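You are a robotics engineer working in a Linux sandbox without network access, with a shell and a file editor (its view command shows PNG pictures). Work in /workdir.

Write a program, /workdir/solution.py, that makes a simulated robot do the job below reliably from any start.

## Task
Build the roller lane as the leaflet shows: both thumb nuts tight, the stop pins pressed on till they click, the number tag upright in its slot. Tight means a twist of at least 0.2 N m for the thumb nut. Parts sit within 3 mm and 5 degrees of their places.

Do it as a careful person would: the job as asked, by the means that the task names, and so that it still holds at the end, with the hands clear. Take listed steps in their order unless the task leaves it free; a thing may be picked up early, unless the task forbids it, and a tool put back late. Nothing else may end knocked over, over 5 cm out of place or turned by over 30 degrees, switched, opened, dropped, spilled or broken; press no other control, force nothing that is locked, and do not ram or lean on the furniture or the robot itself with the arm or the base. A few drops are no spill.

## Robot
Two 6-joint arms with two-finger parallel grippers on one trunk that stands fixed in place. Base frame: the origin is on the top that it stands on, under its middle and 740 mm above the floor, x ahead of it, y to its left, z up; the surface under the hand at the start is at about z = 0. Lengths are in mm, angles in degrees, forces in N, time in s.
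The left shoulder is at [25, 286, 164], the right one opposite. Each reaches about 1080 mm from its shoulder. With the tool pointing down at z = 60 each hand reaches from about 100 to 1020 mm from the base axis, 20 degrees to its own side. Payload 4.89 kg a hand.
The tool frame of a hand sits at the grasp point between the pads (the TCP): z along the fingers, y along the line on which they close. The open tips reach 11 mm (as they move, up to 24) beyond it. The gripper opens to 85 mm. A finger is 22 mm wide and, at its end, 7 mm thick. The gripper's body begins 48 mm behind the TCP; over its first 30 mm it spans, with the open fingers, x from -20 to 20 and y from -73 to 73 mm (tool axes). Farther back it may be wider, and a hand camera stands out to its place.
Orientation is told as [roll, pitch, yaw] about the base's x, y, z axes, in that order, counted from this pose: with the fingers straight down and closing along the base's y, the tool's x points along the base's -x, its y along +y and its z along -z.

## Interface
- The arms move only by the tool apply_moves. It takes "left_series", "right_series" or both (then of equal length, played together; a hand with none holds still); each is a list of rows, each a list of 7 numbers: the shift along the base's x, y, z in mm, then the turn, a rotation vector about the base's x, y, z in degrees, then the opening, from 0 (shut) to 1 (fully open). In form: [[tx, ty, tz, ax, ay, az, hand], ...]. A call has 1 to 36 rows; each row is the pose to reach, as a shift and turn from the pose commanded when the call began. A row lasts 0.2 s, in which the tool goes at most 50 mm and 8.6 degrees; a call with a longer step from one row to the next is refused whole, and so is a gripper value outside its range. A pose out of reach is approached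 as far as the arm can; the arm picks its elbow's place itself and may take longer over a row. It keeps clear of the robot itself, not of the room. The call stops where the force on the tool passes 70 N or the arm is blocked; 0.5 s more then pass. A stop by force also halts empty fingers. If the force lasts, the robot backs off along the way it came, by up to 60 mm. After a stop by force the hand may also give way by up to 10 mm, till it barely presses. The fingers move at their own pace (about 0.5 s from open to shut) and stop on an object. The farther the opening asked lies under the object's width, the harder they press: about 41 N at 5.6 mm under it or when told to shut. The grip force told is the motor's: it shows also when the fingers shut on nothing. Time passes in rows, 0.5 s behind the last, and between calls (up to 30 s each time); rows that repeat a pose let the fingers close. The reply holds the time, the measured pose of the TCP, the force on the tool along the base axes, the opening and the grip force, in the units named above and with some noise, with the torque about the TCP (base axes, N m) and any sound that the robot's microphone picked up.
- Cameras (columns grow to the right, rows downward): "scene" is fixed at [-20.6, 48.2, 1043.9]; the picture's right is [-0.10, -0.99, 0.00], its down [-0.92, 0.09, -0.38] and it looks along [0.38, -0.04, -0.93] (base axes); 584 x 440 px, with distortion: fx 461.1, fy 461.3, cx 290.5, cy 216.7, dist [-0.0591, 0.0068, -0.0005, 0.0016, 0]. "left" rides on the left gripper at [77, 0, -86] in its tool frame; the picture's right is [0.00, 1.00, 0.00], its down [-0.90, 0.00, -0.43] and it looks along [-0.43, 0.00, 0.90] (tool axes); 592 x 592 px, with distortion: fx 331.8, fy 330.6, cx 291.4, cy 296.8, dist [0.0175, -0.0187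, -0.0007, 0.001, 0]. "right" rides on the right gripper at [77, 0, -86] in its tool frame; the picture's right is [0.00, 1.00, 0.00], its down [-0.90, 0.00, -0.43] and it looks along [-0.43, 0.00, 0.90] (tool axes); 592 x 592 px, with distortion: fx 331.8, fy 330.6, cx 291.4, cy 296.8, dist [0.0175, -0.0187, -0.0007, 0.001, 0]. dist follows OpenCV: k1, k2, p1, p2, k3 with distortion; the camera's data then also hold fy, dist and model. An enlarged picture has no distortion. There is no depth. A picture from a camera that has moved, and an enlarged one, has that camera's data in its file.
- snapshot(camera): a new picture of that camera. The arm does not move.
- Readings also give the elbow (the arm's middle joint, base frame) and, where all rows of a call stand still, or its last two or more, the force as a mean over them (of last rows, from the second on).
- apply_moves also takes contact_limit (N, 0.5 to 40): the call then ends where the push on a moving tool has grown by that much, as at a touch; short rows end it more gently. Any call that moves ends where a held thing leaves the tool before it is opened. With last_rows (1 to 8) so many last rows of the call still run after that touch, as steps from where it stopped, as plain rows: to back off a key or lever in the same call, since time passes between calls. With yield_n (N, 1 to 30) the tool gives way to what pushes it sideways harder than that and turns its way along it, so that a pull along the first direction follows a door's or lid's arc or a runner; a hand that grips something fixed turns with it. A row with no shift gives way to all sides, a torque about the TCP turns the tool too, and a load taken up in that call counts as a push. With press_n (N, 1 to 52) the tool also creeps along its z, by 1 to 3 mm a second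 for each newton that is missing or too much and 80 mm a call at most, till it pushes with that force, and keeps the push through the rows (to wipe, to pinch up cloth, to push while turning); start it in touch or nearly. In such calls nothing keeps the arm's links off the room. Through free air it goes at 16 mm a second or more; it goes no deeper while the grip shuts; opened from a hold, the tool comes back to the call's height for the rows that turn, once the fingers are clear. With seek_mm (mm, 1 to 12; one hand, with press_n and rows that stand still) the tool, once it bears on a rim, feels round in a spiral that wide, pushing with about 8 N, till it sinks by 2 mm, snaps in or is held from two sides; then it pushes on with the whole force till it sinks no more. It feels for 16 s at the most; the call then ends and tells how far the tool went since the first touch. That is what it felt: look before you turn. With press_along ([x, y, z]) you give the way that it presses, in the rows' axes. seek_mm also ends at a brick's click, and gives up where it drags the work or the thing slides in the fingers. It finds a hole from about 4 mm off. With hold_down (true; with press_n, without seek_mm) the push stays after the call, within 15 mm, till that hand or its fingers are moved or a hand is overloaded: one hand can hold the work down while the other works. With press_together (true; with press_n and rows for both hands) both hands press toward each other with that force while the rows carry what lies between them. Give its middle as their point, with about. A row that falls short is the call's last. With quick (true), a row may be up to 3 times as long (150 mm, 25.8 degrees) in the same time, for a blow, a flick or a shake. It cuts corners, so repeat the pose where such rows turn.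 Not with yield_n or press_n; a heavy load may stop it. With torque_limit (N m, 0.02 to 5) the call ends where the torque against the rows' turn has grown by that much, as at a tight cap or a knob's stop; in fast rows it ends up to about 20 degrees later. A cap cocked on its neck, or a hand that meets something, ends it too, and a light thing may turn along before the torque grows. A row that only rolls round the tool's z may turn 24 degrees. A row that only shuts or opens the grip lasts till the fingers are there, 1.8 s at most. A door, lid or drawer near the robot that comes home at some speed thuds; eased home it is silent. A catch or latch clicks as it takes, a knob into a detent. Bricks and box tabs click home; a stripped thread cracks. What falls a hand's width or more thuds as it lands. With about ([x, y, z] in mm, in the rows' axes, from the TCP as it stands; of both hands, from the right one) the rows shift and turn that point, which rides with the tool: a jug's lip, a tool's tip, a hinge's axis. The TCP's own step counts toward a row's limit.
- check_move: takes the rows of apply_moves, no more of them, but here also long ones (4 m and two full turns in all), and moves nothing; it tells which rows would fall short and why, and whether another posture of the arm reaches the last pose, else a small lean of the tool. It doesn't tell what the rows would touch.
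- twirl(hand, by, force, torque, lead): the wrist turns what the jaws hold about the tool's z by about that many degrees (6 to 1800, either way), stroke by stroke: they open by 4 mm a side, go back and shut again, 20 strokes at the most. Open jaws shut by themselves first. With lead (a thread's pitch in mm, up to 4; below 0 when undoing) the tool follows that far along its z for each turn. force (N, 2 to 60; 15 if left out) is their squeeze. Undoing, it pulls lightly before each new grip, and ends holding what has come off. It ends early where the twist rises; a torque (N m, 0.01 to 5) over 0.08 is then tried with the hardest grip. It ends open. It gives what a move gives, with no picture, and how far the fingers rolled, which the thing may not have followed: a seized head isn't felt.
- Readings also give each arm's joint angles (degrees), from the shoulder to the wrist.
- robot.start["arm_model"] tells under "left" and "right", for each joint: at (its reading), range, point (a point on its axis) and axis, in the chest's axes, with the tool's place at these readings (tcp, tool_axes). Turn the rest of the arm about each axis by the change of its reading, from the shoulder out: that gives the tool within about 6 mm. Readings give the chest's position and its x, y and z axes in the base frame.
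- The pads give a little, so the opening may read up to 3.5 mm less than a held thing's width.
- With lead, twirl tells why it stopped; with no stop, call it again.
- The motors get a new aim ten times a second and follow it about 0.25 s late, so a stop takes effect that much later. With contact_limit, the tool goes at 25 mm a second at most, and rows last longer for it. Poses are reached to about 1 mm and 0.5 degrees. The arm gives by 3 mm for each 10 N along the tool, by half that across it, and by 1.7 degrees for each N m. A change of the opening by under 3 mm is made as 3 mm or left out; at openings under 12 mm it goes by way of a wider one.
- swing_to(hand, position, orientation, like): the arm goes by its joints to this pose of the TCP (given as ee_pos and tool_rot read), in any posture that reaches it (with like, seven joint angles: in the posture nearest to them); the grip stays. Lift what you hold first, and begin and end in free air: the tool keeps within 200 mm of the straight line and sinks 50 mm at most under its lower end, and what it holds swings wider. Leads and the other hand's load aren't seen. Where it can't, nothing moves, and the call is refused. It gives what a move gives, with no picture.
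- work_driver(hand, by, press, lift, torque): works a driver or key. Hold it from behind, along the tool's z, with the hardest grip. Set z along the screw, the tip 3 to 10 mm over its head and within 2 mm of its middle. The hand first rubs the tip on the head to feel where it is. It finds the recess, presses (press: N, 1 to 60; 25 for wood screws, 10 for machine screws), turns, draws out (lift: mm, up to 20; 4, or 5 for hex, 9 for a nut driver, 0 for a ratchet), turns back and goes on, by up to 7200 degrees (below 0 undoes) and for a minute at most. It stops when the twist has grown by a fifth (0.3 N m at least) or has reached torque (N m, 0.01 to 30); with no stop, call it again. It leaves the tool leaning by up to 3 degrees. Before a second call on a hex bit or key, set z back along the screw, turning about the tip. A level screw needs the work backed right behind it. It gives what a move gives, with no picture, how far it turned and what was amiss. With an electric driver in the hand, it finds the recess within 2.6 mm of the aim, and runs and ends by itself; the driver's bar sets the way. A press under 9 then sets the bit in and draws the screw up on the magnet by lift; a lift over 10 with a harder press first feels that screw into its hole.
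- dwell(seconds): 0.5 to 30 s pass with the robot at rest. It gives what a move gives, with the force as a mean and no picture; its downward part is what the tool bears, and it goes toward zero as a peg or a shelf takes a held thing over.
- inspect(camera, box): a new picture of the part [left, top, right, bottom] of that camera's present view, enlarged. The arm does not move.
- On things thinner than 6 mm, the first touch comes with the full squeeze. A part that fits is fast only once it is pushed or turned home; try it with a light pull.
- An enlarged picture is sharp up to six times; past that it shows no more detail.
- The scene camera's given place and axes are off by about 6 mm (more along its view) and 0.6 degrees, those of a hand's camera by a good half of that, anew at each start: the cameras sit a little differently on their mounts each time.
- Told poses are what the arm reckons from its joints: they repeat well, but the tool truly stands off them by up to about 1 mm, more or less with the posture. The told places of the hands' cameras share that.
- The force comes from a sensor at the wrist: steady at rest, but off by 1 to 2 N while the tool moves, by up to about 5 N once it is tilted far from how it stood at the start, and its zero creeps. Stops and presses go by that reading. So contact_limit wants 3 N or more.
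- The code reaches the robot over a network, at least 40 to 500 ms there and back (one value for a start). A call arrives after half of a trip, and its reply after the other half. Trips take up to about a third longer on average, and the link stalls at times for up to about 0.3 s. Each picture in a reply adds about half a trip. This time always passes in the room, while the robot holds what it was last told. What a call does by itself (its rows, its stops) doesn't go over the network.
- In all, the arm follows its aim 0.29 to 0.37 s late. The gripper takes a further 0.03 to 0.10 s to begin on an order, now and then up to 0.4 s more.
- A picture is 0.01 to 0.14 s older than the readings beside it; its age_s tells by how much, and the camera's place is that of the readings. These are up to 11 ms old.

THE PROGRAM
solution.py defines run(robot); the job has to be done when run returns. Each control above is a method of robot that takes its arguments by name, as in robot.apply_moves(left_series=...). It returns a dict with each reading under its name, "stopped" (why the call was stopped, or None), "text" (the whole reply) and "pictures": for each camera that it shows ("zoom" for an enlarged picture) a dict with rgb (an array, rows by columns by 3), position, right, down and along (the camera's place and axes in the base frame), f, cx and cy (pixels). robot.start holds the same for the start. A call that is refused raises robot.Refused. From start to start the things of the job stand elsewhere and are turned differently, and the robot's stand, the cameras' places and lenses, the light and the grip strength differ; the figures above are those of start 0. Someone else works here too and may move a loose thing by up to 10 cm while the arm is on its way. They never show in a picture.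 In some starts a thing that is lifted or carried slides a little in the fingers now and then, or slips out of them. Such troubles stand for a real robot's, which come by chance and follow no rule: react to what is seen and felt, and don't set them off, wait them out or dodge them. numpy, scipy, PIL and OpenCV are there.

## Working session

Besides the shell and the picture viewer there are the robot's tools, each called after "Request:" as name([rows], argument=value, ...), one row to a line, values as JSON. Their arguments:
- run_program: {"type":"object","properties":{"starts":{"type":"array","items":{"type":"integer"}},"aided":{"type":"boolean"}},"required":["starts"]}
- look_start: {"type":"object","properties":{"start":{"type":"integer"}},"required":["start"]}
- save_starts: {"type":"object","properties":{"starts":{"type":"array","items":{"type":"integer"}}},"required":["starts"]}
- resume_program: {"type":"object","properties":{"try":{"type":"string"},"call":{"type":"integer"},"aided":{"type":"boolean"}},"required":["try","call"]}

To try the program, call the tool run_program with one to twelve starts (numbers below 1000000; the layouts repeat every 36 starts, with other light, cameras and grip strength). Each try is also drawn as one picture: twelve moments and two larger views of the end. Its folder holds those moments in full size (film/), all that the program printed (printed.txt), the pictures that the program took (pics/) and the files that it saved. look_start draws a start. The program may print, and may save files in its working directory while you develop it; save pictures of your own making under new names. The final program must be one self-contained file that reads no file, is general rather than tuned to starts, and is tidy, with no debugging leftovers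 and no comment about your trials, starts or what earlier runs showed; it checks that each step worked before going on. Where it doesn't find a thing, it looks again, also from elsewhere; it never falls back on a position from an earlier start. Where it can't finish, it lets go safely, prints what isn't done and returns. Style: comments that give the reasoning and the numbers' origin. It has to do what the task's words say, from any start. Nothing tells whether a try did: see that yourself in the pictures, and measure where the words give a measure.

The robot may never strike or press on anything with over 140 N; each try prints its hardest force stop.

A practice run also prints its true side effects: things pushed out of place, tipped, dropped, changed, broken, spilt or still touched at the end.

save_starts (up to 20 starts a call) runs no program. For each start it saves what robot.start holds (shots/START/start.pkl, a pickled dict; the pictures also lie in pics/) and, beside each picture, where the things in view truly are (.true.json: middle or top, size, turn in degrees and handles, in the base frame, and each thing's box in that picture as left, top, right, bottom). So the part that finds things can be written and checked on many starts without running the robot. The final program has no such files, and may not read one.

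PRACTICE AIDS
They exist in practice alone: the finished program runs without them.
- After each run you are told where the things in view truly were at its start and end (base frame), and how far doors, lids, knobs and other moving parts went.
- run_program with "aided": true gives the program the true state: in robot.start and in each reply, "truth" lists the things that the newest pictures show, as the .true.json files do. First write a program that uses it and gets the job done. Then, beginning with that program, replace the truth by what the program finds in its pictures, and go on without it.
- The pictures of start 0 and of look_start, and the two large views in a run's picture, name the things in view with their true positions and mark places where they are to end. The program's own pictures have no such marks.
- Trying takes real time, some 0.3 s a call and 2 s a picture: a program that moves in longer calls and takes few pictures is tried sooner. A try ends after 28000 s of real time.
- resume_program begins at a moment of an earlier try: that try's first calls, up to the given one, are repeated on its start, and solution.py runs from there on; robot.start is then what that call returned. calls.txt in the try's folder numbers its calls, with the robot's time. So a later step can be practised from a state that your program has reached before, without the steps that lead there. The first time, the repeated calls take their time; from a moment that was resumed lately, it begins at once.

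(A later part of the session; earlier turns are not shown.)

```bash
cd /workdir && sed -n 1050,1560p solution.py
```

```text
    def clearance(self, arm, q, opening, load=NO_LOAD, without=(), other_parked=True):
        """For each posture, the mm to spare toward the robot itself, the kit, and foreign things.

        The robot ends its rows up to 30 mm short of the arm's own links (42 for the wrist), 25 mm
        short of the other arm and 15 mm short of the post, so these margins are taken off."""
        tools, rods = arm.links(q)
        balls = np.vstack([hand_balls(opening), load])
        hand = np.einsum("nij,kj->nki", tools[:, :3, :3], balls[:, :3]) + tools[:, None, :3, 3]

        def beads(some):
            return (np.concatenate([np.linspace(a, b, 6, axis=1) for a, b, _ in some], 1),
                    np.repeat([r for _, _, r in some], 6))

        def spare(points, sizes, others, margin):
            return np.min([(rod_distance(points, np.reshape(a, (-1, 1, 3)), np.reshape(b, (-1, 1, 3)))
                            - sizes).min(1) - r for a, b, r in others], 0) - margin

        other = next(a for a in self.arms if a is not arm)
        far_tool, far_rods = other.links(other.parked if other_parked else other.q)
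        far_rods.append((apply(far_tool[0], (0, 0, -200)), apply(far_tool[0], (0, 0, -50)), 100))
        links, wrists, held = beads(rods[2:]), beads(rods[5:]), (hand, balls[:, 3])
        body = np.min([spare(*held, rods[:3], 30), spare(*wrists, rods[:3], 42), spare(*held, rods[4:5], 15),
                       spare(*held, POST, 15), spare(*links, POST, 25),
                       spare(*held, far_rods, 25), spare(*links, far_rods, 30)], 0)
        points, sizes = np.concatenate([hand, wrists[0]], 1), np.r_[balls[:, 3], wrists[1]]
        distances = self.from_things(points.reshape(-1, 3), without), self.from_clutter(points.reshape(-1, 3))
        return np.stack([body] + [(d.reshape(len(tools), -1) - sizes).min(1) for d in distances], -1)

    def route(self, arm, goal):
        """Postures that lead to the goal posture through free air, or None."""
        def spare(q):
            return self.clearance(arm, q, arm.asked, arm.load, other_parked=False)

        ends = np.array([arm.q, goal])
        at_ends = spare(ends)

        def free(way):
            for step in (12, 2):
                q = sweep([arm.q, *way], step)
                # These margins cover the corners that the arm cuts. Ends that are nearer to something
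                # have to be left at once: by 1 mm more for each degree on the way.
                apart = np.abs(q[:, None] - ends).max(-1)[..., None]
                if (spare(q) < np.minimum((8, 25, 25), (at_ends - 3 + apart * (0.3, 1, 1)).min(1))).any():
                    return False
            return True

        def ways():
            yield [goal]
            tools = arm.links(ends)[0]
            for height in (40, 100, 180, 260, 340):
                top = min(tools[:, 2, 3]) + height
                lifted = arm.joints([raised(T, max(top - T[2, 3], 0)) for T in tools])
                lifted = [q for q in lifted if not np.isnan(q).any()]
                yield [*lifted, goal]
                # Turning the hand before, or after, the way across keeps a long load off the post.
                yield from ([*lifted[:1], np.r_[np.mean(ends[:, :5], 0), q[5]], *lifted[1:], goal] for q in ends)
            folded = [np.r_[q[0], FOLDED, q[5]] for q in ends]
            yield from ([folded[0], goal], [folded[1], goal], [*folded, goal])
            random = np.random.default_rng(0)
            for _ in range(300):
                via = np.linspace(*ends, 4)[1:3] + random.normal(0, (20, 15, 20, 20, 15, 30)) - (0, 10, 10, 20, 0, 0)
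                yield [*np.clip(via, JOINT_LOW, JOINT_HIGH), goal]

        return next((way for way in ways() if free(way)), None)


# ----------------------------------------------------------------------------------------------
# Choosing an arm and a grip.
# ----------------------------------------------------------------------------------------------

TILTS = (0, 10, -10, 20, -20, 30, -30, 40, -40)  # about the closing line, to reach beside the robot's own links
CRUISE = 80.0  # a carried thing's underside passes 14 mm over the studs, the highest part of the kit
# Least clearance toward the robot, the kit and foreign things. The first and last may be below
# zero, since the robot's margins are mostly smaller than allowed for and the map errs to safety.
LEAST = np.array([-15, 0, -10])
HALF_FINGER = 11.0
CLOSE = 2.0  # mm; a finger can come down this close beside a measured thing


class Grip:
    """A way to hold a kind of thing, or to touch it with shut fingers; `tool` is the tool's pose
    in the thing's own axes."""

    def __init__(self, kind, tips, axes, cost=0.0, shut=False):
        self.kind, self.cost = kind, cost
        self.width = 0 if shut else kind.shape.extent(axes[:, 1])
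        self.opening = 0 if shut else self.width + kind.slack
        self.tool = pose(tips - tip_depth(self.width) * axes[:, 2], axes)


def upright_grips(kind):
    """Grips, the best first, by which an upright thing can be fitted."""
    found = []
    for tilt, (spin, slide, rise) in itertools.product(TILTS, [(0, 0, 0), *kind.others]):
        height = max(kind.tips + rise, kind.floor + HALF_FINGER * abs(np.sin(np.radians(tilt))))
        cost = abs(tilt) / 10 + abs(slide) / 30 + rise / 4 + spin / 45
        found.append(Grip(kind, (0, slide, height), tool_axes(90 + spin, tilt), cost))
    return sorted(found, key=lambda grip: grip.cost)


def other_grips(kind, before, after):
    """Grips, the best first, that take a thing from one way of resting to another.

    A fallen thing is turned about the closing line, by a hand that leans half that far at either
    end. If it is only to be moved, as when it has rolled up to something, either end will do too."""
    ups, found = (before[2, :3], after[2, :3]), []
    across = EX if abs(ups[0][2]) > 0.9 else unit(np.cross(ups[0], EZ))
    ways = [(across, 0)]
    if before is after:
        ways = itertools.product((across, np.cross(ups[0], across)), (0, 0.18, -0.18, 0.35, -0.35))
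    for (closing, off_middle), lean, side in itertools.product(ways, (0, 8, -8, 20, -20, 35, -35), SIDES):
        along, lengthwise = rot(lean * closing) @ -unit(sum(ups)), np.cross(ups[0], closing)
        axes = np.c_[np.cross(side * closing, along), side * closing, along]
        tips = kind.shape.middle + 7 * along + off_middle * kind.shape.extent(lengthwise) * lengthwise
        for up in ups:
            floor = kind.floor if up[2] > 0.99 else kind.shape.lowest(up)
            tips = tips + up * max(floor + HALF_FINGER * abs(axes[:, 0] @ up) - tips @ up, 0)
        if kind.shape.extent(closing) + kind.slack < WIDEST and max(along @ up for up in ups) < -0.3:
            found.append(Grip(kind, tips, axes, abs(lean) / 10 + 4 * abs(off_middle)))
    return sorted(found, key=lambda grip: grip.cost)


def lift_for(kind, at):
    return max(CRUISE - at[2, 3] - kind.shape.lowest(at[2, :3]), 25)


@dataclass
class Plan:
    cost: float
    arm: Arm
    thing: Thing
    grip: Grip
    start: np.ndarray  # the thing's pose where it lies, turned as the grip needs it
    end: np.ndarray  # and where it is to go
    stroke: float = 0.0  # how far the hand can turn a nut from there, in degrees
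    final: bool = True  # else it only goes to another spot on the table


class Planner:
    def __init__(self, room):
        self.room = room
        self.barred = []  # (arm, tool pose) that didn't work out

    def costs(self, arm, thing, places, grip, taking=False):
        """What it costs to come down on the thing at each of these poses; infinite if the hand can't.
        To take a thing, the fingers needn't open as far as to let it go."""
        opening = min(grip.opening, grip.width + 2 * CLOSE) if taking else grip.opening
        wanted = (20, 6 + (grip.opening - opening) / 2, 8)
        heights = np.linspace(0, lift_for(thing.kind, places[0]), 4)
        q = arm.joints([raised(P @ grip.tool, h) for P in places for h in heights]).reshape(len(places), -1, 6)
        cost = np.full(len(places), np.inf)
        reached = np.ptp(q, axis=1).max(1) < 60
        for by, T in self.barred:
            if by is arm:
                reached &= [np.hypot(*gap(P @ grip.tool, T)) > 5 for P in places]
        if reached.any():
            spare = self.room.clearance(arm, q[reached].reshape(-1, 6), opening, without=[thing])
            spare = spare.reshape(-1, len(heights), 3).min(1)
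            cramped = np.maximum(wanted - spare, 0) @ (1 / 8, 1 / 2, 1 / 4) + abs(q[reached, 0, 5]) / 400
            cost[reached] = np.where((spare > LEAST).all(1), cramped, np.inf)
        return cost

    def best_turn(self, arm, thing, at, grip, taking=False):
        """Of the poses that are the same to the thing, the cheapest for this grip: (cost, pose)."""
        places = [at @ turn(z=angle) for angle in (thing.kind.turns if abs(at[2, 2]) > 0.9 else [0])]
        cost = self.costs(arm, thing, places, grip, taking)
        return cost.min(), places[cost.argmin()]

    def leeway(self, thing, grip):
        """How the fingers best come down on a measured thing: (mm to spare, tool pose, opening).
        Where there is little room, one of them or both keep close to it."""
        slack, found = grip.opening - grip.width, []
        close = min(CLOSE, slack / 2)
        for left, right in ((slack / 2, slack / 2), (close, slack - close), (slack - close, close), (close, close)):
            T, opening = thing.at @ grip.tool @ shift(y=(right - left) / 2), grip.width + left + right
            balls = hand_balls(opening)
            points = apply(T, balls[:, :3])
            apart = np.minimum(self.room.from_things(points, [thing]), self.room.from_clutter(points) - LEAST[2])
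            found.append((min((apart - balls[:, 3]).min(), CLOSE) - 0.5 * bool(found), T, opening))
        return max(found, key=lambda way: way[0])

    def best_stroke(self, arm, nut, at, grip):
        """Where the hand turns a nut clockwise most freely: (cost, first pose, degrees)."""
        step, longest = 7.5, 18
        places = [at @ turn(z=-step * k) for k in range(round(360 / step) + longest)]
        cost = self.costs(arm, nut, places, grip)
        wrist = arm.joints([P @ grip.tool for P in places])[:, 5]
        cost[1:][abs(np.diff(wrist)) > 180] = np.inf  # the wrist can't pass its end
        best, k, n = min((cost[k:k + n + 1].max() + 3 * (longest / n - 1), k, n)
                         for n in range(4, longest + 1) for k in range(len(places) - longest))
        return best, places[k], n * step

    def direct(self, thing, at, target, arms):
        """The cheapest way to take the thing from `at` to the target in one grip, or None.

        arms: {arm: what using it costs}."""
        kind, best = thing.kind, None
        upright, rest = kind.rests[0], kind.rest_of(at)
        if rest is not upright and kind is not TAG:  # only a tag can't be stood on the table first
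            return None
        grips = upright_grips(kind) if rest is upright else other_grips(kind, rest, upright)
        for grip in grips[:1 if kind is NUT else None]:
            for arm, extra in arms.items():
                if best and best.cost <= grip.cost + extra:
                    continue
                first, start = self.best_turn(arm, thing, at, grip, taking=True)
                if first < np.inf:
                    second, *end = (self.best_stroke if kind is NUT else self.best_turn)(arm, thing, target, grip)
                    cost = first + second + grip.cost + extra
                    if cost < (best.cost if best else np.inf):
                        best = Plan(cost, arm, thing, grip, start, *end)
        return best

    def spots(self, arm, thing, grip, rest):
        """(cost, pose) on the bare table at which this arm can lay the thing down, the best first."""
        bare, shape = self.room.bare(thing), thing.shape
        outline = np.array([(x, y, z) for x in (shape.low[0], shape.high[0]) for z in (shape.low[2], shape.high[2])
                            for y in np.linspace(shape.low[1], shape.high[1], 9)])
        middles = GRID[::8, ::8][(bare[::8, ::8] > 25) & (GRID[::8, ::8, 0] > 100)]
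        # Room around it counts most, then nearness to the line on which both arms work best.
        extras = abs(middles[:, 0] - 400) / 150 + abs(middles[:, 1]) / 300 + norm(middles - thing.middle) / 400
        found = []
        for middle, extra in zip(middles, extras):
            places = [flat(*middle, yaw) @ rest for yaw in range(0, 360, 30)]
            free = np.array([bare[cells(apply(P, outline))].min() for P in places])
            cramped = np.where(free > 15, np.maximum(70 - free, 0) / 15, np.inf)
            found.append((extra + cramped.min(), places, extra + cramped))
        best = []
        for _, places, cost in sorted(found, key=lambda spot: spot[0])[:60]:
            cost = cost + self.costs(arm, thing, places, grip)
            if cost.min() < np.inf:
                best.append((cost.min(), places[cost.argmin()]))
        return sorted(best, key=lambda spot: spot[0])

    def takes(self, thing, at, arms, turning):
        """(cost, arm, grip, start, next rest) for all ways to take the thing up and, if wanted,
        turn it toward upright by a quarter turn at most."""
        kind = thing.kind
        before = after = kind.rest_of(at)
        if turning:
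            after = kind.rests[0] if before[2, 2] > -0.5 else kind.rest_of(turn(*ON_SIDE))
        grips = other_grips(kind, before, after) + (upright_grips(kind) if before is kind.rests[0] else [])
        found = []
        for grip, (arm, extra) in itertools.product(grips, arms.items()):
            cost, start = self.best_turn(arm, thing, at, grip, taking=True)
            if cost < np.inf:
                found.append((cost + grip.cost + extra, arm, grip, start, after))
        return sorted(found, key=lambda way: way[0])

    def by_table(self, thing, target, arms):
        """A move to a spot on the table from which the thing can go on, or None."""
        def onward(at):
            if thing.kind is TAG or at[2, 2] > 0.9:
                plan = self.direct(thing, at, target, arms)
                return plan.cost if plan else np.inf
            return min((way[0] for way in self.takes(thing, at, arms, True)), default=np.inf)

        ways = [(way[0] + 4 * (not turning), *way[1:]) for turning in (False, True)[:1 if thing.kind is TAG else 2]
                for way in self.takes(thing, thing.at, arms, turning)[:3]]
        for cost, arm, grip, start, rest in sorted(ways, key=lambda way: way[0]):
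            ends = [(here + onward(end), end) for here, end in self.spots(arm, thing, grip, rest)[:8]]
            total, end = min(ends, key=lambda spot: spot[0], default=(np.inf, None))
            if total < np.inf:
                return Plan(cost, arm, thing, grip, start, end, final=False)
        return None

    def drag(self, thing, arms):
        """For a long thing that lies too near to something for any grip: a move in which the shut
        fingertips press on its top and draw it aside, or None. `end` tells how far they go."""
        shape, plans = thing.shape, []
        if not thing.examined or shape.extent(EY) < WIDEST or self.takes(thing, thing.at, arms, False):
            return None
        up = thing.kind.rest_of(thing.at)[2, :3]
        top = shape.middle + up * (shape.extent(up) / 2 - 1)
        for side, hand, lead, arm in itertools.product(SIDES, SIDES, (8, 5, 2, -1, -3.5, -8), arms):
            out = side * np.cross(EY, up)
            grip = Grip(thing.kind, top - lead * out, np.c_[hand * out, hand * np.cross(out, up), -up], shut=True)
            # A roller goes half as far as the fingertips, and so falls back along them. They begin as
            # far behind its top as there is room, and end before it gets to their edge.
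            stroke = 2 * (lead + HALF_FINGER - 2) if shape is ROLLER.shape else 20
            passed = apply(thing.at, np.vstack([shape.core + mm * out for mm in (10, 18, 26)]))
            room = np.minimum(self.room.from_things(passed, [thing]), self.room.from_clutter(passed))
            if stroke > 8 and room.min() > 3:
                end = thing.at @ pose(stroke * out)
                cost = self.costs(arm, thing, [thing.at, end], grip).max() + arms[arm] - stroke / 8
                plans.append(Plan(cost, arm, thing, grip, thing.at, end, final=False))
        return min((plan for plan in plans if plan.cost < np.inf), key=lambda plan: plan.cost, default=None)

    def plan(self, things, target, arms):
        """The next move that brings one of these things to the target or nearer to it, or None."""
        for way in (lambda t: self.direct(t, t.at, target, arms), lambda t: self.by_table(t, target, arms),
                    lambda t: self.drag(t, arms)):
            plans = [plan for plan in map(way, things) if plan]
            if plans:
                return min(plans, key=lambda plan: plan.cost)
        return None


# ----------------------------------------------------------------------------------------------
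# Finding and measuring things with the hands' cameras.
# ----------------------------------------------------------------------------------------------

# Overviews from 500 mm up, as the camera's x and y and the tool's yaw and pitch. Each shows the
# half of the table below it that the gripper doesn't hide; the second set fills in from other sides.
OVERVIEWS = [{"left": [(330, -100, -90, 25), (330, 200, -90, 25), (410, 330, 0, 22), (380, 250, 90, 25)],
              "right": [(340, -400, -90, 25), (340, -330, 90, 25), (330, 30, 90, 25)]},
             {"left": [(450, 100, 0, 22), (300, 100, 180, 22), (330, 380, -90, 25)],
              "right": [(340, -560, -90, 25), (410, -330, 0, 22), (450, -100, 0, 22), (300, -330, 180, 22)]}]

MID_TABLE = np.array([300.0, -200.0])  # the middle of the part of the table that the arms reach
EDGES_FIT = 0.35  # of a part that is there, half or more of the edges fit; of an empty place, a quarter


def patches(views, kind, near, radius, taken, count):
    """(score, pose) for the places on the table whose colour and size best fit this kind of thing."""
    found = spot(views, kind.colour, kind.size, kind.level, near, radius, taken)
    return [(score, flat(x, y, 0, yaw)) for score, x, y, yaw in itertools.islice(found, count)]


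def find_trough(views, kind, near, radius, taken):
    """(merit, pose) of the frame or the tray in overviews. A leaflet has the same size and many
    edges too, but only in the real thing do they fit sharply. Each view is fitted by itself, since
    the cameras may not be calibrated yet."""
    shape, found = kind.shape, [(0, None)]
    ways = [turn(z=angle) @ pose(-shape.middle * EX) for angle in ((0, 180) if kind is LANE else (0,))]
    for (score, patch), way in itertools.product(patches(views, kind, near, radius, taken, 3), ways):
        T, _ = search(views, shape, patch @ way, (12, 12, 0, 0, 0, 3), (3, 3, 1, 1, 1, 1))
        fits = []
        for view in views:
            if len(view.visible_edges(shape, T)[0]) > len(shape.points) / 6:
                guess, _ = search([view], shape, T, (8, 8, 12, 0, 0, 1), (2, 2, 4, 1, 1, 1))
                fits.append(fit([view], shape, guess, (3, 3, 5, 0.5, 0.5, 1), (3, 2, 1.5))[1])
        T, _ = fit(views, shape, T, (5, 5, 0, 0, 0, 2), (4, 3, 2))
        found.append(((score + np.mean(sorted(fits)[-2:] or 0)) / 2, T))
    return max(found, key=lambda trough: trough[0])


def level_at(thing, T):
    """Axes at the middle of a thing at pose T: upright, and along its own x or y, whichever lies flatter."""
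    return flat(*apply(T, thing.shape.middle), yaw_of(T if abs(T[2, 0]) < 0.7 else T @ turn(z=90)))


class Eyes:
    def __init__(self, robot):
        self.robot = robot
        self.arms = [Arm(robot, "left"), Arm(robot, "right")]
        self.room = Room(self.arms)
        self.things = self.room.things
        self.frame = None
        self.arm = self.arms[1]  # the one at work; the other is parked

    def travel(self, arm, goal):
        """Through free air to a tool pose or a posture."""
        q = goal if goal.ndim == 1 else arm.joints(goal)[0]
        way = None if np.isnan(q).any() else self.room.route(arm, q)
        if way is None:
            raise Trouble(f"no free way for the {arm.name} arm")
        if not arm.swing(way):
            raise Trouble(f"the {arm.name} arm didn't arrive ({arm.stopped or 'a row fell short'})")

    def park(self, arm):
        if np.abs(arm.q - arm.parked)[:5].max() > 3:
            self.travel(arm, np.r_[arm.parked[:5], arm.q[5]])

    def switch_to(self, arm):
        self.park(next(a for a in self.arms if a is not arm))
        self.arm = arm

    def look(self, arm):
        if arm.thing:
            arm.thing.at = arm.at @ arm.held
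        picture = self.robot.snapshot(camera=arm.name)["pictures"][arm.name]
        blockers = [(hand_shape(arm.opening), arm.at)] + [(OVERHANG, pose(a.base)) for a in self.arms]
        blockers += [rod_shape(*rod) for rod in POST + [rod for a in self.arms for rod in a.links(a.q)[1]]]
        return View(picture, arm.mount_error, arm.table, blockers, arm.mat, self.things)

    def overviews(self, places):
        views = []
        for arm in self.arms:
            self.switch_to(arm)
            own = []
            for x, y, yaw, pitch in places[arm.name]:
                axes = tool_axes(yaw, pitch)
                try:
                    self.travel(arm, pose((x, y, 500) - axes @ arm.camera[:3, 3], axes))
                except Trouble:
                    continue
                own.append(self.look(arm))
            if own and arm.mat is None:
                arm.mat = mat_colour(own)
            for view in own:
                view.mat = arm.mat
            views += own
        return views

    def survey(self):
        for arm in self.arms:
            arm.go(raised(arm.at, max(440 - arm.at[2, 3], 0)), opening=0)
        views = []
        # A part in the open scores 0.5 to 0.9. With all views taken, less will do.
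        for places, least in zip(OVERVIEWS, (0.45, 0.2)):
            views += self.overviews(places)
            missing = self.find_kit(views, least)
            if not missing:
                self.room.map_out(views)
                return
        raise Trouble("not found: " + ", ".join(missing))

    def find_kit(self, views, least):
        """Find all things of the kit in overviews; returns the names of those that aren't there."""
        self.things.clear()
        for kind in (LANE, ROLLER_TRAY):
            merit, T = find_trough(views, kind, MID_TABLE, 700, self.things)
            if merit < least + 0.2:
                return [kind.name]
            self.things.append(Thing(kind, T))
        self.frame, tray = self.things
        missing = []
        for kind, count in ((HOLDER, 1), (READER, 1), (RAIL, 2), (BAR, 1), (NUT, 2), (PIN, 2)):
            best = patches(views, kind, self.frame.middle, 650, self.things, count)
            found = [T for score, T in best if score > least]
            self.things += [Thing(kind, T) for T in found]
            missing += [kind.name] * (count - len(found))
        if not missing:
            self.fill(next(t for t in self.things if t.kind is HOLDER), [(TAG, *seats_in(HOLDER, TAG))])
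            slots = seats_in(ROLLER_TRAY, ROLLER)
            darkest = np.argmax([share(views, "black", BRAKE.shape, tray.at @ slot) for slot in slots])
            self.fill(tray, [(BRAKE if k == darkest else ROLLER, slot) for k, slot in enumerate(slots)])
        return missing

    def fill(self, carrier, contents):
        for kind, place in contents:
            self.things.append(Thing(kind, carrier.at @ place))
            self.things[-1].carrier = carrier

    def shift_with_contents(self, carrier, T):
        for thing in self.things:
            if thing.carrier is carrier:
                thing.at = T @ inv(carrier.at) @ thing.at
        carrier.at = T

    def around(self, arm, target, distance, count):
        """Postures, turned far from each other, that show the target well clear of the fingers."""
        sight = arm.camera[:3, :3] @ unit(np.array([0, -0.3, 1]))  # a third of the way up from the middle
        axes = np.array([tool_axes(yaw, pitch) for pitch in (-10, 10, 30) for yaw in range(0, 360, 15)])
        postures = arm.joints([pose(target - Q @ (arm.camera[:3, 3] + distance * sight), Q) for Q in axes])
        free = np.flatnonzero(~np.isnan(postures).any(1))
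        if len(free):
            free = free[(self.room.clearance(arm, postures[free], arm.asked, arm.load) > (12, 30, 30)).all(1)]
        postures, axes = postures[free], axes[free].reshape(-1, 9)
        chosen = [np.argmin(norm(postures - arm.q))] if len(free) else []
        while len(chosen) < min(count, len(free)):
            chosen.append(np.argmax(np.min([norm(axes - axes[k]) for k in chosen], 0)))
        return sorted(postures[chosen], key=lambda q: q[5])

    def look_around(self, target, distance, count):
        """Pictures of the target from different sides, from farther off where the room is tight."""
        for farther in (0, 60, 120):
            postures = self.around(self.arm, target, distance + farther, count)
            if len(postures) == count:
                break
        views = []
        for q in postures:
            try:
                self.travel(self.arm, q)
            except Trouble:
                continue
            views.append(self.look(self.arm))
        return views

    def calibrate(self):
        """The camera sits some mm off its told place. That shifts the frame differently in pictures
        from different sides, so five of them give both the camera's true place and the frame's."""
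        views, matches = [], []
        for view in self.look_around(apply(self.frame.at, (-30, 0, 30)), 270, 5):
            view = view.among_things(but=self.frame)
            T, _ = search([view], FRAME, self.frame.at, (15, 15, 20, 0, 0, 2), (3, 3, 4, 1, 1, 1))
            T, quality = fit([view], FRAME, T, (4, 4, 6, 0.5, 0.5, 1), (3, 2, 1.2, 0.8))
            if quality > EDGES_FIT:
                views.append(view)
                matches.append(view.match(FRAME, T, 1.0))
        if len(views) < 3:
            self.frame.lost = True
            raise Trouble("the frame isn't where it was")

        def misses(values):
            for view in views:
                view.at = view.told @ nudge(values[:6])
            return np.concatenate([v.misses(m, self.frame.at @ nudge(values[6:])) for v, m in zip(views, matches)])

        values = np.zeros(12)
        for reach in (30, 10, 3, 2, 1.5, 1):
            weights = np.concatenate([m[3] for m in matches])
            values = settle(misses, weights, values, (4, 4, 8, 0.5, 0.5, 0.5, 8, 8, 1, 0.15, 0.15, 2), reach / 3)
            misses(values)
            if reach < 10:
                matches = [view.match(FRAME, self.frame.at @ nudge(values[6:]), reach / 2) for view in views]
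        T = self.frame.at @ nudge(values[6:])
        self.arm.calibrate(nudge(values[:6]), T[2, 3])
        self.shift_with_contents(self.frame, flat(*T[:2, 3], 0, yaw_of(T)))

    def measure(self, view, thing, T, span, spin):
        """The pose of a thing that rests near T, by its edges, and the share of them that fit."""
        spin = 0 if thing.kind.round and abs(T[2, 2]) > 0.9 else spin
        views = [view.among_things(but=thing)]
        guesses = [T]
        # The second search is for a long thing whose end was hidden before.
        for spans in ((span, span, 0, 0, 0, spin), (0, round(thing.shape.high[1] / 2), 0, 0, 0, 0)):
            guesses.append(search(views, thing.shape, guesses[-1], spans, np.ones(6), level_at(thing, guesses[-1]))[0])
        return max((fit(views, thing.shape, G, (2, 2, 0.5, 0, 0, spin / 2), about=level_at(thing, G)) for G in guesses),
                   key=lambda found: found[1])
```

```bash
cd /workdir && sed -n 1560,1900p solution.py
```

```text
                   key=lambda found: found[1])

    def recognise(self, view, thing, T, span, spin):
        """Take the thing to rest near T if both its edges and its colour are there."""
        T, quality = self.measure(view, thing, T, span, spin)
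        if quality < EDGES_FIT or not coloured([view.among_things(but=thing)], thing.kind, T):
            return False
        self.shift_with_contents(thing, T)
        return True

    def locate(self, view, thing):
        """Measure a thing where it should be, after what it sits in."""
        if thing.carrier:
            self.locate(view, thing.carrier)
        if self.recognise(view, thing, thing.at, *((5, 2) if thing.carrier or thing.examined else (12, 12))):
            return
        if not thing.examined:  # several pictures are surer than one
            thing.lost = True
            raise Trouble(f"the {thing.kind.name} isn't where it was")

    def locate_frame(self, view):
        T, quality = self.measure(view, self.frame, flat(*self.frame.at[:2, 3], 0, yaw_of(self.frame.at)), 4, 1)
        if quality > EDGES_FIT:
            self.shift_with_contents(self.frame, T)
        # From some sides the fitted parts hide most of its edges. Then two of them show that it hasn't moved.
        elif sum(self.measure(view, t, t.at, 1, 0)[1] > 2 * EDGES_FIT for t in self.things if t.placed) < 2:
            self.frame.lost = True
            raise Trouble("the frame isn't where it was")

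    def in_hand(self, view, thing):
        """Measure the held thing. It mostly sits as it lay, give or take some mm along its length;
        only a clearly better fit shows that it has slid down or swivelled between the pads."""
        arm, shape = self.arm, thing.shape
        pads = arm.at @ shift(z=tip_depth(arm.opening) - 7)
        lengthwise = pose(pads[:3, 3], np.c_[unit(np.cross(pads[:3, 1], EZ)), pads[:3, 1], EZ])
        lengthwise[:3, 2] = np.cross(lengthwise[:3, 0], lengthwise[:3, 1])
        best = (arm.at @ arm.held, -1.0)
        for spans, step, spread in (((6, 2, 0, 0, 0, 0), 0.5, (1, 1, 0.3, 0.1, 0.3, 0.3)),
                                    ((8, 0, 8, 0, 14, 0), 1, (1.5, 1, 1.5, 0.1, 2, 0.3)),
                                    ((shape.high[1] + HALF_FINGER, 0, 0, 0, 0, 0), 1, (1, 1, 1, 0.1, 1, 0.3))):
            T, _ = search([view], shape, best[0], spans, np.full(6, step), lengthwise)
            found = fit([view], shape, T, spread, about=lengthwise)
            if found[1] > best[1] + 0.1:
                best = found
        if best[1] < EDGES_FIT:
            raise Trouble("it doesn't show in the fingers as it should")
        thing.at = best[0]
        arm.held = inv(arm.at) @ thing.at


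# ----------------------------------------------------------------------------------------------
# Finding a thing again that has fallen or been moved, however it lies now.
# ----------------------------------------------------------------------------------------------

NEARBY = 130  # mm; someone may move a thing by 100
STEP = 3.0  # mm between the places that are tried
SLOPES = np.linspace(-0.3, 0.3, 21)  # along a thing that has one end up on something
# A pose's merit is the share of the edges that fit, and up to 0.3 more if the colour ends at the
# outline or the pose is one of the thing's seats. Other things' edges and colours can give 0.65.
SURE, LIKELY = 0.68, 0.5
LEGIBLE = 0.55  # the tag's number correlates by 0.8 with its strokes, other patterns by 0.3


def relief(things, points):
    """The height of the table, or of what stands on it, at these points of the table."""
    top, levels = np.zeros(len(points)), np.arange(1, 80, 2)
    for thing in things:
        near = norm(points[:, :2] - thing.middle[:2]) < norm(thing.shape.high - thing.shape.low) / 2
        columns = apply(inv(thing.at), (points[near, None] + levels[:, None] * EZ).reshape(-1, 3))
        inside = thing.shape.distance(columns).reshape(-1, len(levels)) < 0
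        top[near] = np.maximum(top[near], ((levels + 1) * inside).max(1))
    return top


def landings(views, kind, rest, middles, ground, count):
    """Let the thing come down on the ground at all these places, turned every way. Returns the poses
    at which its colour and its edges show best."""
    shape = kind.shape
    centred = pose(-rest[:3, :3] @ shape.middle, rest[:3, :3])
    half = np.array([shape.extent(axis) for axis in rest[:3, :3]]) / 2
    # Its underside, as the lowest point inside it over each of three rows of stations.
    columns = half * np.stack(np.meshgrid((-0.6, 0, 0.6), np.linspace(-0.95, 0.95, int(half[1] / 4) + 3),
                                          np.linspace(-1, 1, 21), indexing="ij"), -1)
    inside = shape.distance(apply(inv(centred), columns.reshape(-1, 3))).reshape(columns.shape[:3]) < 0.1
    stations, underside = columns[:, :, 0] * (1, 1, 0), np.where(inside, columns[..., 2], np.inf).min(-1)
    core = half * [(x, y, 0.3) for x in (-0.5, 0.5) for y in (-0.6, -0.2, 0.2, 0.6)]
    upright = kind.round and abs(rest[2, 2]) > 0.9
    found = []
    for yaw in [0] if upright else np.arange(0, 360 if kind.round else 180, np.degrees(1.3 * STEP / half.max())):
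        Q = rot((0, 0, yaw))
        needed = (ground(middles[:, None, None] + stations @ Q.T) - underside).max(1)
        heights = np.array([(needed - slope * stations[0, :, 1]).max(1) + 3 * abs(slope) for slope in SLOPES])
        slopes = SLOPES[heights.argmin(0)]
        places = middles + heights.min(0)[:, None] * EZ

        def laid(points):
            return places[:, None] + points @ Q.T + (slopes[:, None] * points[:, 1])[..., None] * EZ

        inner, seen = sum(view.lookup((kind.colour,), laid(core)).sum(2) for view in views)
        colour = inner / np.maximum(seen, 1.5 * len(core))
        keep = np.flatnonzero(colour > 0.35)
        if len(keep) == 0:
            continue
        places, slopes, edges = places[keep], slopes[keep], np.zeros(len(keep))
        for view in views:
            T = pose(np.median(places, 0), Q) @ centred
            points, _, normals = view.own_edges(shape, T)
            every = len(points) // 60 + 1
            pixels = view.project(laid(apply(centred, points[::every])))
            strength = view.edge_strength(pixels, normals[None, ::every], 2)
            edges += (strength / (strength + 2 * EDGE)).mean(1)
        score = edges * np.minimum(colour[keep], 0.8)
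        found += [(score[k], pose(places[k], Q @ rot((np.degrees(np.arctan(slopes[k])), 0, 0))) @ centred)
                  for k in np.argsort(-score)[:20]]
    best = []
    for _, T in sorted(found, key=lambda landing: -landing[0]):
        if len(best) < count and not any(same_place(kind, T, other, 7) for other in best):
            best.append(T)
    return best


def same_place(kind, A, B, within):
    """Whether both ends of a thing lie that near at two poses, whichever end is which."""
    ends = kind.shape.middle + np.outer(SIDES, (EZ if kind.round else EY) * (kind.shape.high - kind.shape.middle))
    a, b = apply(A, ends), apply(B, ends)
    return norm(a - b).max() < within or (not kind.round and norm(a - b[::-1]).max() < within)


def legibility(views, T):
    """How well the best view shows the number on a tag at this pose, as a correlation."""
    ink = np.zeros((18, 31), np.float32)
    cv2.polylines(ink, [np.int32(np.array(stroke) * (1, -1) + (15, 34)) for stroke in NUMBER], False, 1, 2)
    z, y = np.mgrid[36:14:-1, -17:18]  # 2 mm more all round
    best = 0
    for view in views:
        facing = unit(apply(inv(T), view.eye) - TAG.shape.middle)[0]
        face = apply(T, np.stack([2 + 0 * y, y, z], -1) * (np.sign(facing), np.sign(facing), 1))
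        if abs(facing) > 0.15 and view.shows(face.reshape(-1, 3)).mean() > 0.8:
            # The slot shades the face from below, so each row counts from its own mean.
            seen, drawn = (image - image.mean(1, keepdims=True) for image in
                           (-view.lookup(("light",), face)[0], cv2.GaussianBlur(ink, (0, 0), 1)))
            best = max(best, cv2.matchTemplate(seen, drawn, cv2.TM_CCOEFF_NORMED).max())
    return best


class Finder(Eyes):
    def find(self, thing):
        """Look for a lost thing where it was last, and then all over the table."""
        bulky = thing.kind in (LANE, ROLLER_TRAY)
        best = (0, None) if bulky else self.examine(thing, thing.middle)
        for places, enough in zip(OVERVIEWS, (SURE, LIKELY)):
            if best[0] > enough:
                break
            views = self.overviews(places)
            if bulky:
                best = find_trough(views, thing.kind, thing.middle, 2 * NEARBY, self.others(thing))
                continue
            for place in self.sightings(views, thing):
                if best[0] < SURE:
                    merit, T = self.examine(thing, place)
                    if merit > best[0] + 0.05:
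                        best = merit, T
        if best[0] < LIKELY:
            raise Hopeless(f"the {thing.kind.name} isn't to be seen")
        self.take_note(thing, best[1])

    def others(self, thing):
        return [t for t in self.things if thing not in (t, t.carrier) and not t.lost]

    def sightings(self, views, thing):
        """Places worth a close look: patches of its colour, new ones first, and the frame and the tray."""
        kind, found = thing.kind, []
        for rest in kind.rests:
            size = np.round([kind.shape.extent(axis) for axis in rest[:3, :3]])
            for score, x, y, _ in itertools.islice(spot(views, kind.colour, size[:2], 0.7 * size[2], thing.middle, 900,
                                                        self.others(thing)), 8):
                place = np.array([x, y, 0])
                if self.room.table[cells(place)]:
                    found.append((score * (0.5 if self.room.heights[cells(place)] else 1), place))
        places = []
        for _, place in sorted(found, key=lambda patch: -patch[0]):
            if len(places) < 3 and all(norm(place - other) > NEARBY / 2 for other in places):
                places.append(place)
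        troughs = {LANE: (-110, 60), ROLLER_TRAY: (0,)}  # the frame is too long for one look
        return places + [apply(t.at, (x, 0, 0)) for t in self.things for x in troughs.get(t.kind, ())]

    def examine(self, thing, place):
        """Look at this place from three sides, with an arm that can: (merit, pose)."""
        target = place * (1, 1, 0) + 20 * EZ
        self.switch_to(max(self.arms, key=lambda arm: (len(self.around(arm, target, 260, 3)), arm is self.arm)))
        if not self.arm.calibrated:
            self.calibrate()
        views = [view.among_things(but=thing) for view in self.look_around(target, 260, 3)]
        return self.best_pose(views, thing, place) if len(views) > 1 else (0, None)

    def best_pose(self, views, thing, place):
        """(merit, pose) for the way the thing most likely lies near this place."""
        kind, shape, others = thing.kind, thing.shape, self.others(thing)
        steps = np.arange(-NEARBY - shape.high[1], NEARBY + shape.high[1], STEP)
        grid = place * (1, 1, 0) + np.stack(np.meshgrid(steps, steps, [0], indexing="ij"), -1)[:, :, 0]
        heights = relief(others, grid.reshape(-1, 3)).reshape(grid.shape[:2])

        def ground(points):
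            index = np.clip(((points - grid[0, 0]) / STEP + 0.5).astype(int), 0, len(steps) - 1)
            return heights[index[..., 0], index[..., 1]]

        middles = grid[norm(grid - place * (1, 1, 0)) < NEARBY]
        rests = kind.rests[:1] if kind is RAIL else kind.rests
        guesses = [T for rest in rests for T in landings(views, kind, rest, middles, ground, 4 + 4 // len(rests))]
        # The relief has no slots and holes, so these are tried by themselves, with the thing home or not.
        seats = [t.at @ seat for t in others for seat in seats_in(t.kind, kind)]
        seats = [T for T in seats if norm(T[:2, 3] - place[:2]) < NEARBY]
        guesses += [raised(T, height) for T in seats for height in np.arange(0, kind.entry, 14)]

        def plausible(T):
            sunk = np.any([t.shape.distance(apply(inv(t.at) @ T, shape.core)) < -0.5 for t in others], 0)
            return (sunk.mean() < 0.2 and coloured(views, kind, T)
                    and not any(same_place(kind, T, felt, 3) for felt in thing.not_at))

        def merit(T, quality):
            if kind is TAG:
                return quality + 1.5 * (legibility(views, T) - LEGIBLE)
            seated = any(same_place(kind, T, seat, 3) for seat in seats)
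            return quality + 0.3 * max(contrast(views, kind.colour, shape, T), 0.5 * seated)

        fits = [self.refine(views, thing, T) for T in guesses if plausible(T)]
        fits = [self.right_way_up(views, thing, *found) for found in fits]
        fits += [fit(views, shape, T, (1.5, 1.5, 1, 1, 1, 1), about=level_at(thing, T)) for T in seats if plausible(T)]
        return max([(0, None)] + [(merit(T, quality), T) for T, quality in fits if plausible(T)],
                   key=lambda found: found[0])

    def refine(self, views, thing, T):
        """Fit the thing's edges with all its motions free."""
        shape = thing.shape
        pitch = min(np.degrees(2 / max(shape.high - shape.middle)), 8)  # moves its ends by 2 mm
        roll = 0 if shape is ROLLER.shape else 8
        for spans in ((0, 0, 8, 3 * pitch, 2 * roll, 0), (3, 3, 2, pitch, roll, pitch)):
            T, _ = search(views, shape, T, spans, (1.5, 1.5, 2, pitch, 8, pitch / 2), level_at(thing, T))
        return fit(views, shape, T, (2, 2, 2, pitch, roll, pitch), (2, 1.5, 1, 0.7), level_at(thing, T))

    def right_way_up(self, views, thing, T, quality):
        """A rail's outline is the same on its flank, and a tag's nearly so whichever edge is up.
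        The holes and the number tell."""
        middle = pose(thing.shape.middle)
        if thing.kind is RAIL:
            holes = apply(T, [[(0, y, 14) for y in (-92, 0, 92)]])
            blue, seen = sum(view.lookup((RAIL.colour,), holes).sum((1, 2)) for view in views)
            if blue > 0.6 * max(seen, 1):
                return T @ middle @ turn(*ON_FLANK) @ inv(middle), quality
        if thing.kind is TAG and legibility(views, T) < LEGIBLE:
            turned = [T @ middle @ turn(x=angle) @ inv(middle) for angle in (90, 180, 270)]
            return self.refine(views, thing, max(turned, key=lambda P: legibility(views, P)))
        return T, quality

    def take_note(self, thing, T):
        """Keep the pose that was found, less a tilt or a height over the table that is within its errors."""
        kind, shape = thing.kind, thing.shape
        if shape is ROLLER.shape:  # how it is rolled means nothing
            across = unit(np.cross(T[:3, 1], EZ))
            T = pose(T[:3, 3], np.c_[across, T[:3, 1], np.cross(across, T[:3, 1])])
        if kind.holds:  # its contents keep their ends
            T = min(T, T @ turn(z=180), key=lambda P: gap(P, thing.at)[1])
        if kind.round and abs(T[2, 2]) < 0.9:  # its own x lies level
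            T = T @ turn(z=np.degrees(np.arctan2(-T[2, 0], T[2, 1])))
        rest = kind.rest_of(T)
        tilt, middle = np.cross(T[:3, :3] @ rest[2, :3], EZ), apply(T, shape.middle)
        over_table = middle[2] - apply(rest, shape.middle)[2]
        if over_table < 3 or norm(tilt) * max(shape.high - shape.middle) < 1.5:
            T = pose(middle, rot(np.degrees(tilt))) @ pose(-middle) @ T
        self.shift_with_contents(thing, raised(T, -over_table) if over_table < 3 else T)
        thing.lost, thing.examined, thing.carrier = False, True, None


# ----------------------------------------------------------------------------------------------
# The job.
# ----------------------------------------------------------------------------------------------

ATTEMPTS = 12  # moves for one part; drawing a roller away from a wall takes three of them
TOUCH = 5.0  # N; the force reading is off by up to 2 N while the tool moves
SEATED = 3.0  # mm; a part that rests on a rim instead stands 6 mm or more proud
ON_STUD = 9.5  # mm; a nut takes the thread 7.5 mm over its seat, and the stud's tip is 12 mm over it
SLID = 9.0  # mm by which a tag may have slid down between the pads unseen; it is held by 14
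THREAD = 1.0  # mm a turn (M6)
TIGHT, TIGHT_ENOUGH = 0.3, 0.24  # N m; 0.2 is asked for, and a weak grip slips at about 0.3
DOWNWARD = [0, 0, -1]


class Job(Finder):
    def __init__(self, robot):
        super().__init__(robot)
        self.planner = Planner(self.room)
        self.faults = []  # of parts that are in their places

    def choose(self, kind, place):
        """A plan for the step, with its arm ready. Changing arms costs some time, a first use more."""
        things = [t for t in self.things if t.kind is kind and not t.placed]
        mapped_anew = False
        while True:
            arms = {arm: 0 if arm is self.arm else 1.5 if arm.calibrated else 3 for arm in self.arms}
            plan = self.planner.plan(things, self.frame.at @ place, arms)
            unsure = [t for t in things if not t.examined and not t.carrier]
            if plan:
                self.switch_to(plan.arm)
                if plan.arm.calibrated:
                    return plan
                self.calibrate()
            elif unsure:  # the overviews' places are off by some mm
                self.find(unsure[0])
            elif mapped_anew:
                raise Hopeless(f"no grip reaches both the {kind.name} and its place")
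            else:  # what was hidden, or has been moved since, may count as being in the way
                self.room.map_out([view for places in OVERVIEWS for view in self.overviews(places)])
                self.planner.barred.clear()
                mapped_anew = True

    def reach(self, T, height):
        """Bring the hand over this tool pose; one that it can't get over isn't planned again."""
        try:
            if gap(self.arm.at, raised(T, height))[0] > 30 or not self.arm.go(raised(T, height)):
                self.travel(self.arm, raised(T, height))
        except Trouble:
            if not self.arm.thing or self.holding():
                self.planner.barred.append((self.arm, T))
            raise

    def lower(self, T, first_touch, beyond):
        """Down till the hand touches something or is so far beyond this tool pose; returns how far
        above the pose it has stopped. It goes slowly from 10 mm before it can first touch, since
        the joints, which stick a little, take that long to fall in line."""
        arm = self.arm
        if arm.go(raised(T, first_touch + 10)):
            arm.go(raised(T, -beyond), step=2, contact_limit=TOUCH)
        return arm.at[2, 3] - T[2, 3]

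    def holding(self):
        width = self.arm.grip.width
        return max(width - 3.8, width / 3) < self.arm.opening < width + 2.8  # the pads give by up to 3.5 mm

    def approach(self, plan):
        """Bring the hand over the thing and measure it; returns the tool pose to come down to."""
        arm, thing, lift = plan.arm, plan.thing, lift_for(plan.thing.kind, plan.start)
```

```bash
cd /workdir && sed -n 1900,2150p solution.py
```

```text
        arm, thing, lift = plan.arm, plan.thing, lift_for(plan.thing.kind, plan.start)
        arm.asked = plan.grip.opening
        self.reach(plan.start @ plan.grip.tool, lift)
        thing.at = plan.start
        self.locate(self.look(arm), thing)
        if np.hypot(*gap(plan.start, thing.at)) > 18:
            raise Trouble("it has been moved")
        spare, T, arm.asked = self.planner.leeway(thing, plan.grip)
        if spare < -2:
            raise Trouble("there is too little room beside it")
        self.reach(T, lift)
        return T

    def drag(self, plan):
        """Draw the thing aside under the shut fingertips."""
        arm, thing = plan.arm, plan.thing
        T, way = self.approach(plan), pose(plan.end[:3, 3] - plan.start[:3, 3])
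        if abs(self.lower(T, 1, 3)) < 2.9:
            arm.follow([arm.aim] * 3 + straight(arm.aim, way @ arm.aim, 2), press_n=TOUCH, press_along=DOWNWARD)
        else:
            self.planner.barred.append((arm, T))
        arm.go(raised(arm.aim, lift_for(thing.kind, thing.at)), step=10)
        arm.aim = arm.at  # the press has shifted the pose from which rows count
        thing.lost = True

    def pick(self, plan):
        arm, thing, grip, kind = plan.arm, plan.thing, plan.grip, plan.thing.kind
        T, lift = self.approach(plan), lift_for(kind, plan.start)
        if self.lower(T, kind.shape.extent(thing.at[2, :3]), 0) > 2:
            self.planner.barred.append((arm, T))
            thing.lost = True
            arm.go(raised(arm.aim, lift))
            raise Trouble("the fingers didn't get down beside it")
        arm.set_opening(0)
        arm.thing, arm.grip, arm.held = thing, grip, inv(arm.at) @ thing.at
        arm.held[1, 3] -= apply(arm.held, thing.shape.middle)[1]  # the fingers centre it
        thing.carrier, thing.examined = None, False
        if not self.holding():
            opening, thing.lost = arm.opening, True
            thing.not_at += [thing.at] * (opening < 1)
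            self.let_go(lift)
            raise Trouble(f"the fingers shut to {opening:.0f} mm")
        self.draw_out(thing)
        arm.go(raised(arm.aim, lift), step=20)

    def draw_out(self, thing):
        """Take a thing out from under an arm's base. There is room to lift its near end by 7 mm; a
        roller's far end has to rise by 8 degrees more to pass over the tray's wall."""
        axis = apply(thing.at, thing.shape.middle + np.outer(np.linspace(-1, 1, 41), EY * thing.shape.high))
        for arm in self.arms:
            near = axis[norm((axis - arm.base)[:, :2]).argmin()]
            out = (near - arm.base) * (1, 1, 0)
            short = BASE_RADIUS + 4 + thing.shape.high[0] * norm(np.cross(unit(out), thing.at[:3, 1])) - norm(out)
            if short > 0:
                lifted = shift(*2 * unit(out) + 7 * EZ) @ self.arm.aim
                lean = np.cross(unit(out), EZ) * (8 if thing.shape is ROLLER.shape else 0)
                tilted = pose(near) @ turn(*lean) @ pose(-near) @ lifted
                for T in (lifted, tilted, shift(*short * unit(out)) @ tilted):
                    self.arm.go(T, step=4)

    def let_go(self, lift):
        arm = self.arm
        arm.thing.at = arm.at @ arm.held
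        arm.set_opening(arm.grip.opening)
        arm.thing = None
        arm.go(raised(arm.aim, lift), step=20)

    def hover(self, end):
        """Carry the held thing over this pose, and measure how it sits in the fingers now."""
        arm = self.arm
        self.reach(end @ inv(arm.held), lift_for(arm.thing.kind, end) + 15)
        if not self.holding():
            raise Trouble("it slipped out of the fingers")
        view = self.look(arm)
        if arm.grip.width > 6:  # a tag that is seen edge on shows too little to be measured
            self.in_hand(view, arm.thing)
        if gap(arm.held, inv(arm.grip.tool))[1] > 12:
            raise Trouble("it has swivelled in the fingers")
        return view

    def set_down(self, end):
        """Lay the held thing on the table. If it hangs askew, by 30 degrees say, the table levels it."""
        arm, thing = self.arm, self.arm.thing
        droop = thing.shape.high[1] / 2
        T, lift = end @ arm.grip.tool, lift_for(thing.kind, end) + droop
        self.reach(T, lift)
        self.lower(T, droop + 10, 5)
        self.let_go(lift)
        thing.at = end

    def insert(self, place):
        """Lower the held part into its place in the frame, as far as it goes without force."""
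        arm, kind = self.arm, self.arm.thing.kind
        seated = {NUT: ON_STUD, PIN: PIN.entry / 2, TAG: SLID}.get(kind, SEATED)
        unseen = SLID if kind is TAG else 0
        height = lift_for(kind, place) + 15
        # One picture gives both the part and its place, so the camera's errors mostly cancel. What
        # is left of them lies along the part's length, so further tries go a little to either side.
        for aside in (0, 0, 1, -1):
            self.locate_frame(self.hover(self.frame.at @ place))
            T = self.frame.at @ place @ shift(y=aside) @ inv(arm.held)
            self.reach(T, height)
            proud = self.lower(T, kind.entry + unseen, 4)
            if seated < proud < kind.entry + unseen + 2:  # on a rim, or on the tip of a stud or post
                arm.send([arm.aim] * 3, press_n=8, seek_mm=3, press_along=DOWNWARD)
                proud = arm.at[2, 3] - T[2, 3]
            if proud < seated and self.holding():
                return
            arm.go(raised(arm.aim, height - proud), step=20)
        self.planner.barred.append((arm, T))
        raise Trouble(f"it stops {proud:.0f} mm above its place")

    def press_on(self):
        """Push the held pin down till it clicks; push fits take 24 N at the most."""
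        arm = self.arm
        for force in (28, 40):
            arm.send([arm.aim] * 15, press_n=force, press_along=DOWNWARD)
            if "snap" in arm.heard or "click" in arm.heard:
                return
        # Without a click, only a light pull tells whether it is fast.
        if arm.go(raised(arm.aim, PIN.entry + 5), step=1, contact_limit=TOUCH):
            arm.go(raised(arm.aim, 25))
            raise Trouble("it doesn't click")

    def screw_on(self, stroke):
        """Run the held nut down, stroke by stroke, and tighten it. Returns the twist reached."""
        arm = self.arm
        first, axis = arm.aim, pose((arm.at @ arm.held)[:3, 3])
        turned, twist, at_seat, slips = 0.0, 0.0, False, 0

        def rolled(angle):
            return raised(axis @ turn(z=-angle) @ inv(axis) @ first, -THREAD * (turned + angle) / 360)

        while turned < 11 * 360 and slips < 4:  # the stud is good for 7.5 turns
            begin, zero = arm.at, arm.torque[2]
            if at_seat:
                # The twist rises over some 20 degrees. A stop by torque would twist the nut back,
                # so it is read at rest, between small steps.
                arm.set_opening(0)
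                for angle in np.arange(3, min(stroke, 60), 3):
                    arm.send([rolled(angle)] * 3)
                    twist = max(twist, arm.torque[2] - zero)
                    if twist > TIGHT:
                        break
                if twist > TIGHT_ENOUGH:
                    break
                at_seat = twist > 0.1
                slips += at_seat
            else:
                arm.send([arm.aim] + [rolled(angle) for angle in np.arange(7.5, stroke + 1, 7.5)], 0, torque_limit=0.1)
                at_seat = "torque" in arm.stopped
            if not self.holding():
                raise Trouble("it has come off the stud")
            turned += max(wrap(yaw_of(begin) - yaw_of(arm.at)), 10) * (twist < 0.1)
            arm.follow([arm.aim] + straight(arm.aim, rolled(0)), arm.grip.opening)
        return twist

    def put(self, place, stroke):
        """Fit the held part, let it go, and look whether it has stayed."""
        arm, thing, kind = self.arm, self.arm.thing, self.arm.thing.kind
        arm.heard = ""
        self.insert(place)
        if kind is NUT:
            twist = self.screw_on(stroke)
            if twist < 0.2:
                self.faults.append(f"a {kind.name} is only tightened to {twist:.2f} N m")
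        elif kind is PIN:
            self.press_on()
        self.let_go(lift_for(kind, place) + 15)
        thing.at, thing.carrier, thing.loose = self.frame.at @ place, self.frame, False
        view = self.look(arm)
        self.locate_frame(view)
        # A picture from above doesn't show how deep a tag sits, so it is looked at from all sides.
        thing.lost = kind is TAG or not self.recognise(view, thing, thing.at, 5, 3) or not self.in_place(thing, place)

    def in_place(self, thing, place):
        """Whether a thing sits at this place in the frame, with a margin to the 3 mm and 5 degrees."""
        off = inv(self.frame.at @ place) @ thing.at
        tilt = angle_between(off[:3, 1], EY) if thing.shape is ROLLER.shape else angle_between(off[:3, 2], EZ)
        spin = 0 if thing.kind.round else abs(wrap(yaw_of(off), 180))
        return norm(off[:3, 3]) < 2.5 and abs(wrap(tilt, 180)) < 4 and spin < 4 and not thing.loose

    def regroup(self):
        """After a mishap: find what isn't where it was, and empty the hand."""
        arm = self.arm
        if arm.thing and not self.holding():
            arm.thing.at, arm.thing.lost, arm.thing = arm.at @ arm.held, True, None
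        for thing in self.things:
            if thing.lost:
                self.find(thing)
        if arm.thing:
            self.switch_to(arm)
            spots = self.planner.spots(arm, arm.thing, arm.grip, arm.thing.kind.rest_of(arm.at @ arm.held))
            if not spots:
                raise Trouble("there is no room to lay it down")
            self.set_down(spots[0][1])

    def step(self, kind, place):
        for _ in range(ATTEMPTS):
            try:
                self.regroup()
                for thing in self.things:
                    if thing.kind is kind and not thing.placed and self.in_place(thing, place):
                        thing.placed, thing.carrier = True, self.frame
                        return
                plan = self.choose(kind, place)
                if plan.final:
                    end = inv(self.frame.at) @ plan.end
                    self.pick(plan)
                    self.put(end, plan.stroke)
                elif plan.grip.width:
                    self.pick(plan)
                    self.set_down(plan.end)
                else:
                    self.drag(plan)
            except Hopeless:
                raise
            except Trouble as trouble:
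                print(f"{kind.name}: {trouble}")
        raise Trouble(f"the {kind.name} wouldn't go into its place")

    def withdraw(self):
        """Lay down what a hand still holds, and draw both arms back."""
        for thing in self.things:
            thing.lost = False
        for action in (self.regroup, *(lambda arm=arm: self.park(arm) for arm in self.arms)):
            try:
                action()
            except (Trouble, self.robot.Refused) as trouble:
                print(f"While withdrawing: {trouble}")


def run(robot):
    job, done = Job(robot), 0
    try:
        job.survey()
        for kind, place in STEPS:
            job.step(kind, place)
            done += 1
    except (Trouble, robot.Refused) as trouble:
        print(f"Stopped: {trouble}")
    job.withdraw()
    undone = job.faults + [f"{kind.name} not fitted" for kind, _ in STEPS[done:]]
    print("Not done: " + "; ".join(undone) if undone else "The lane is built.")
```

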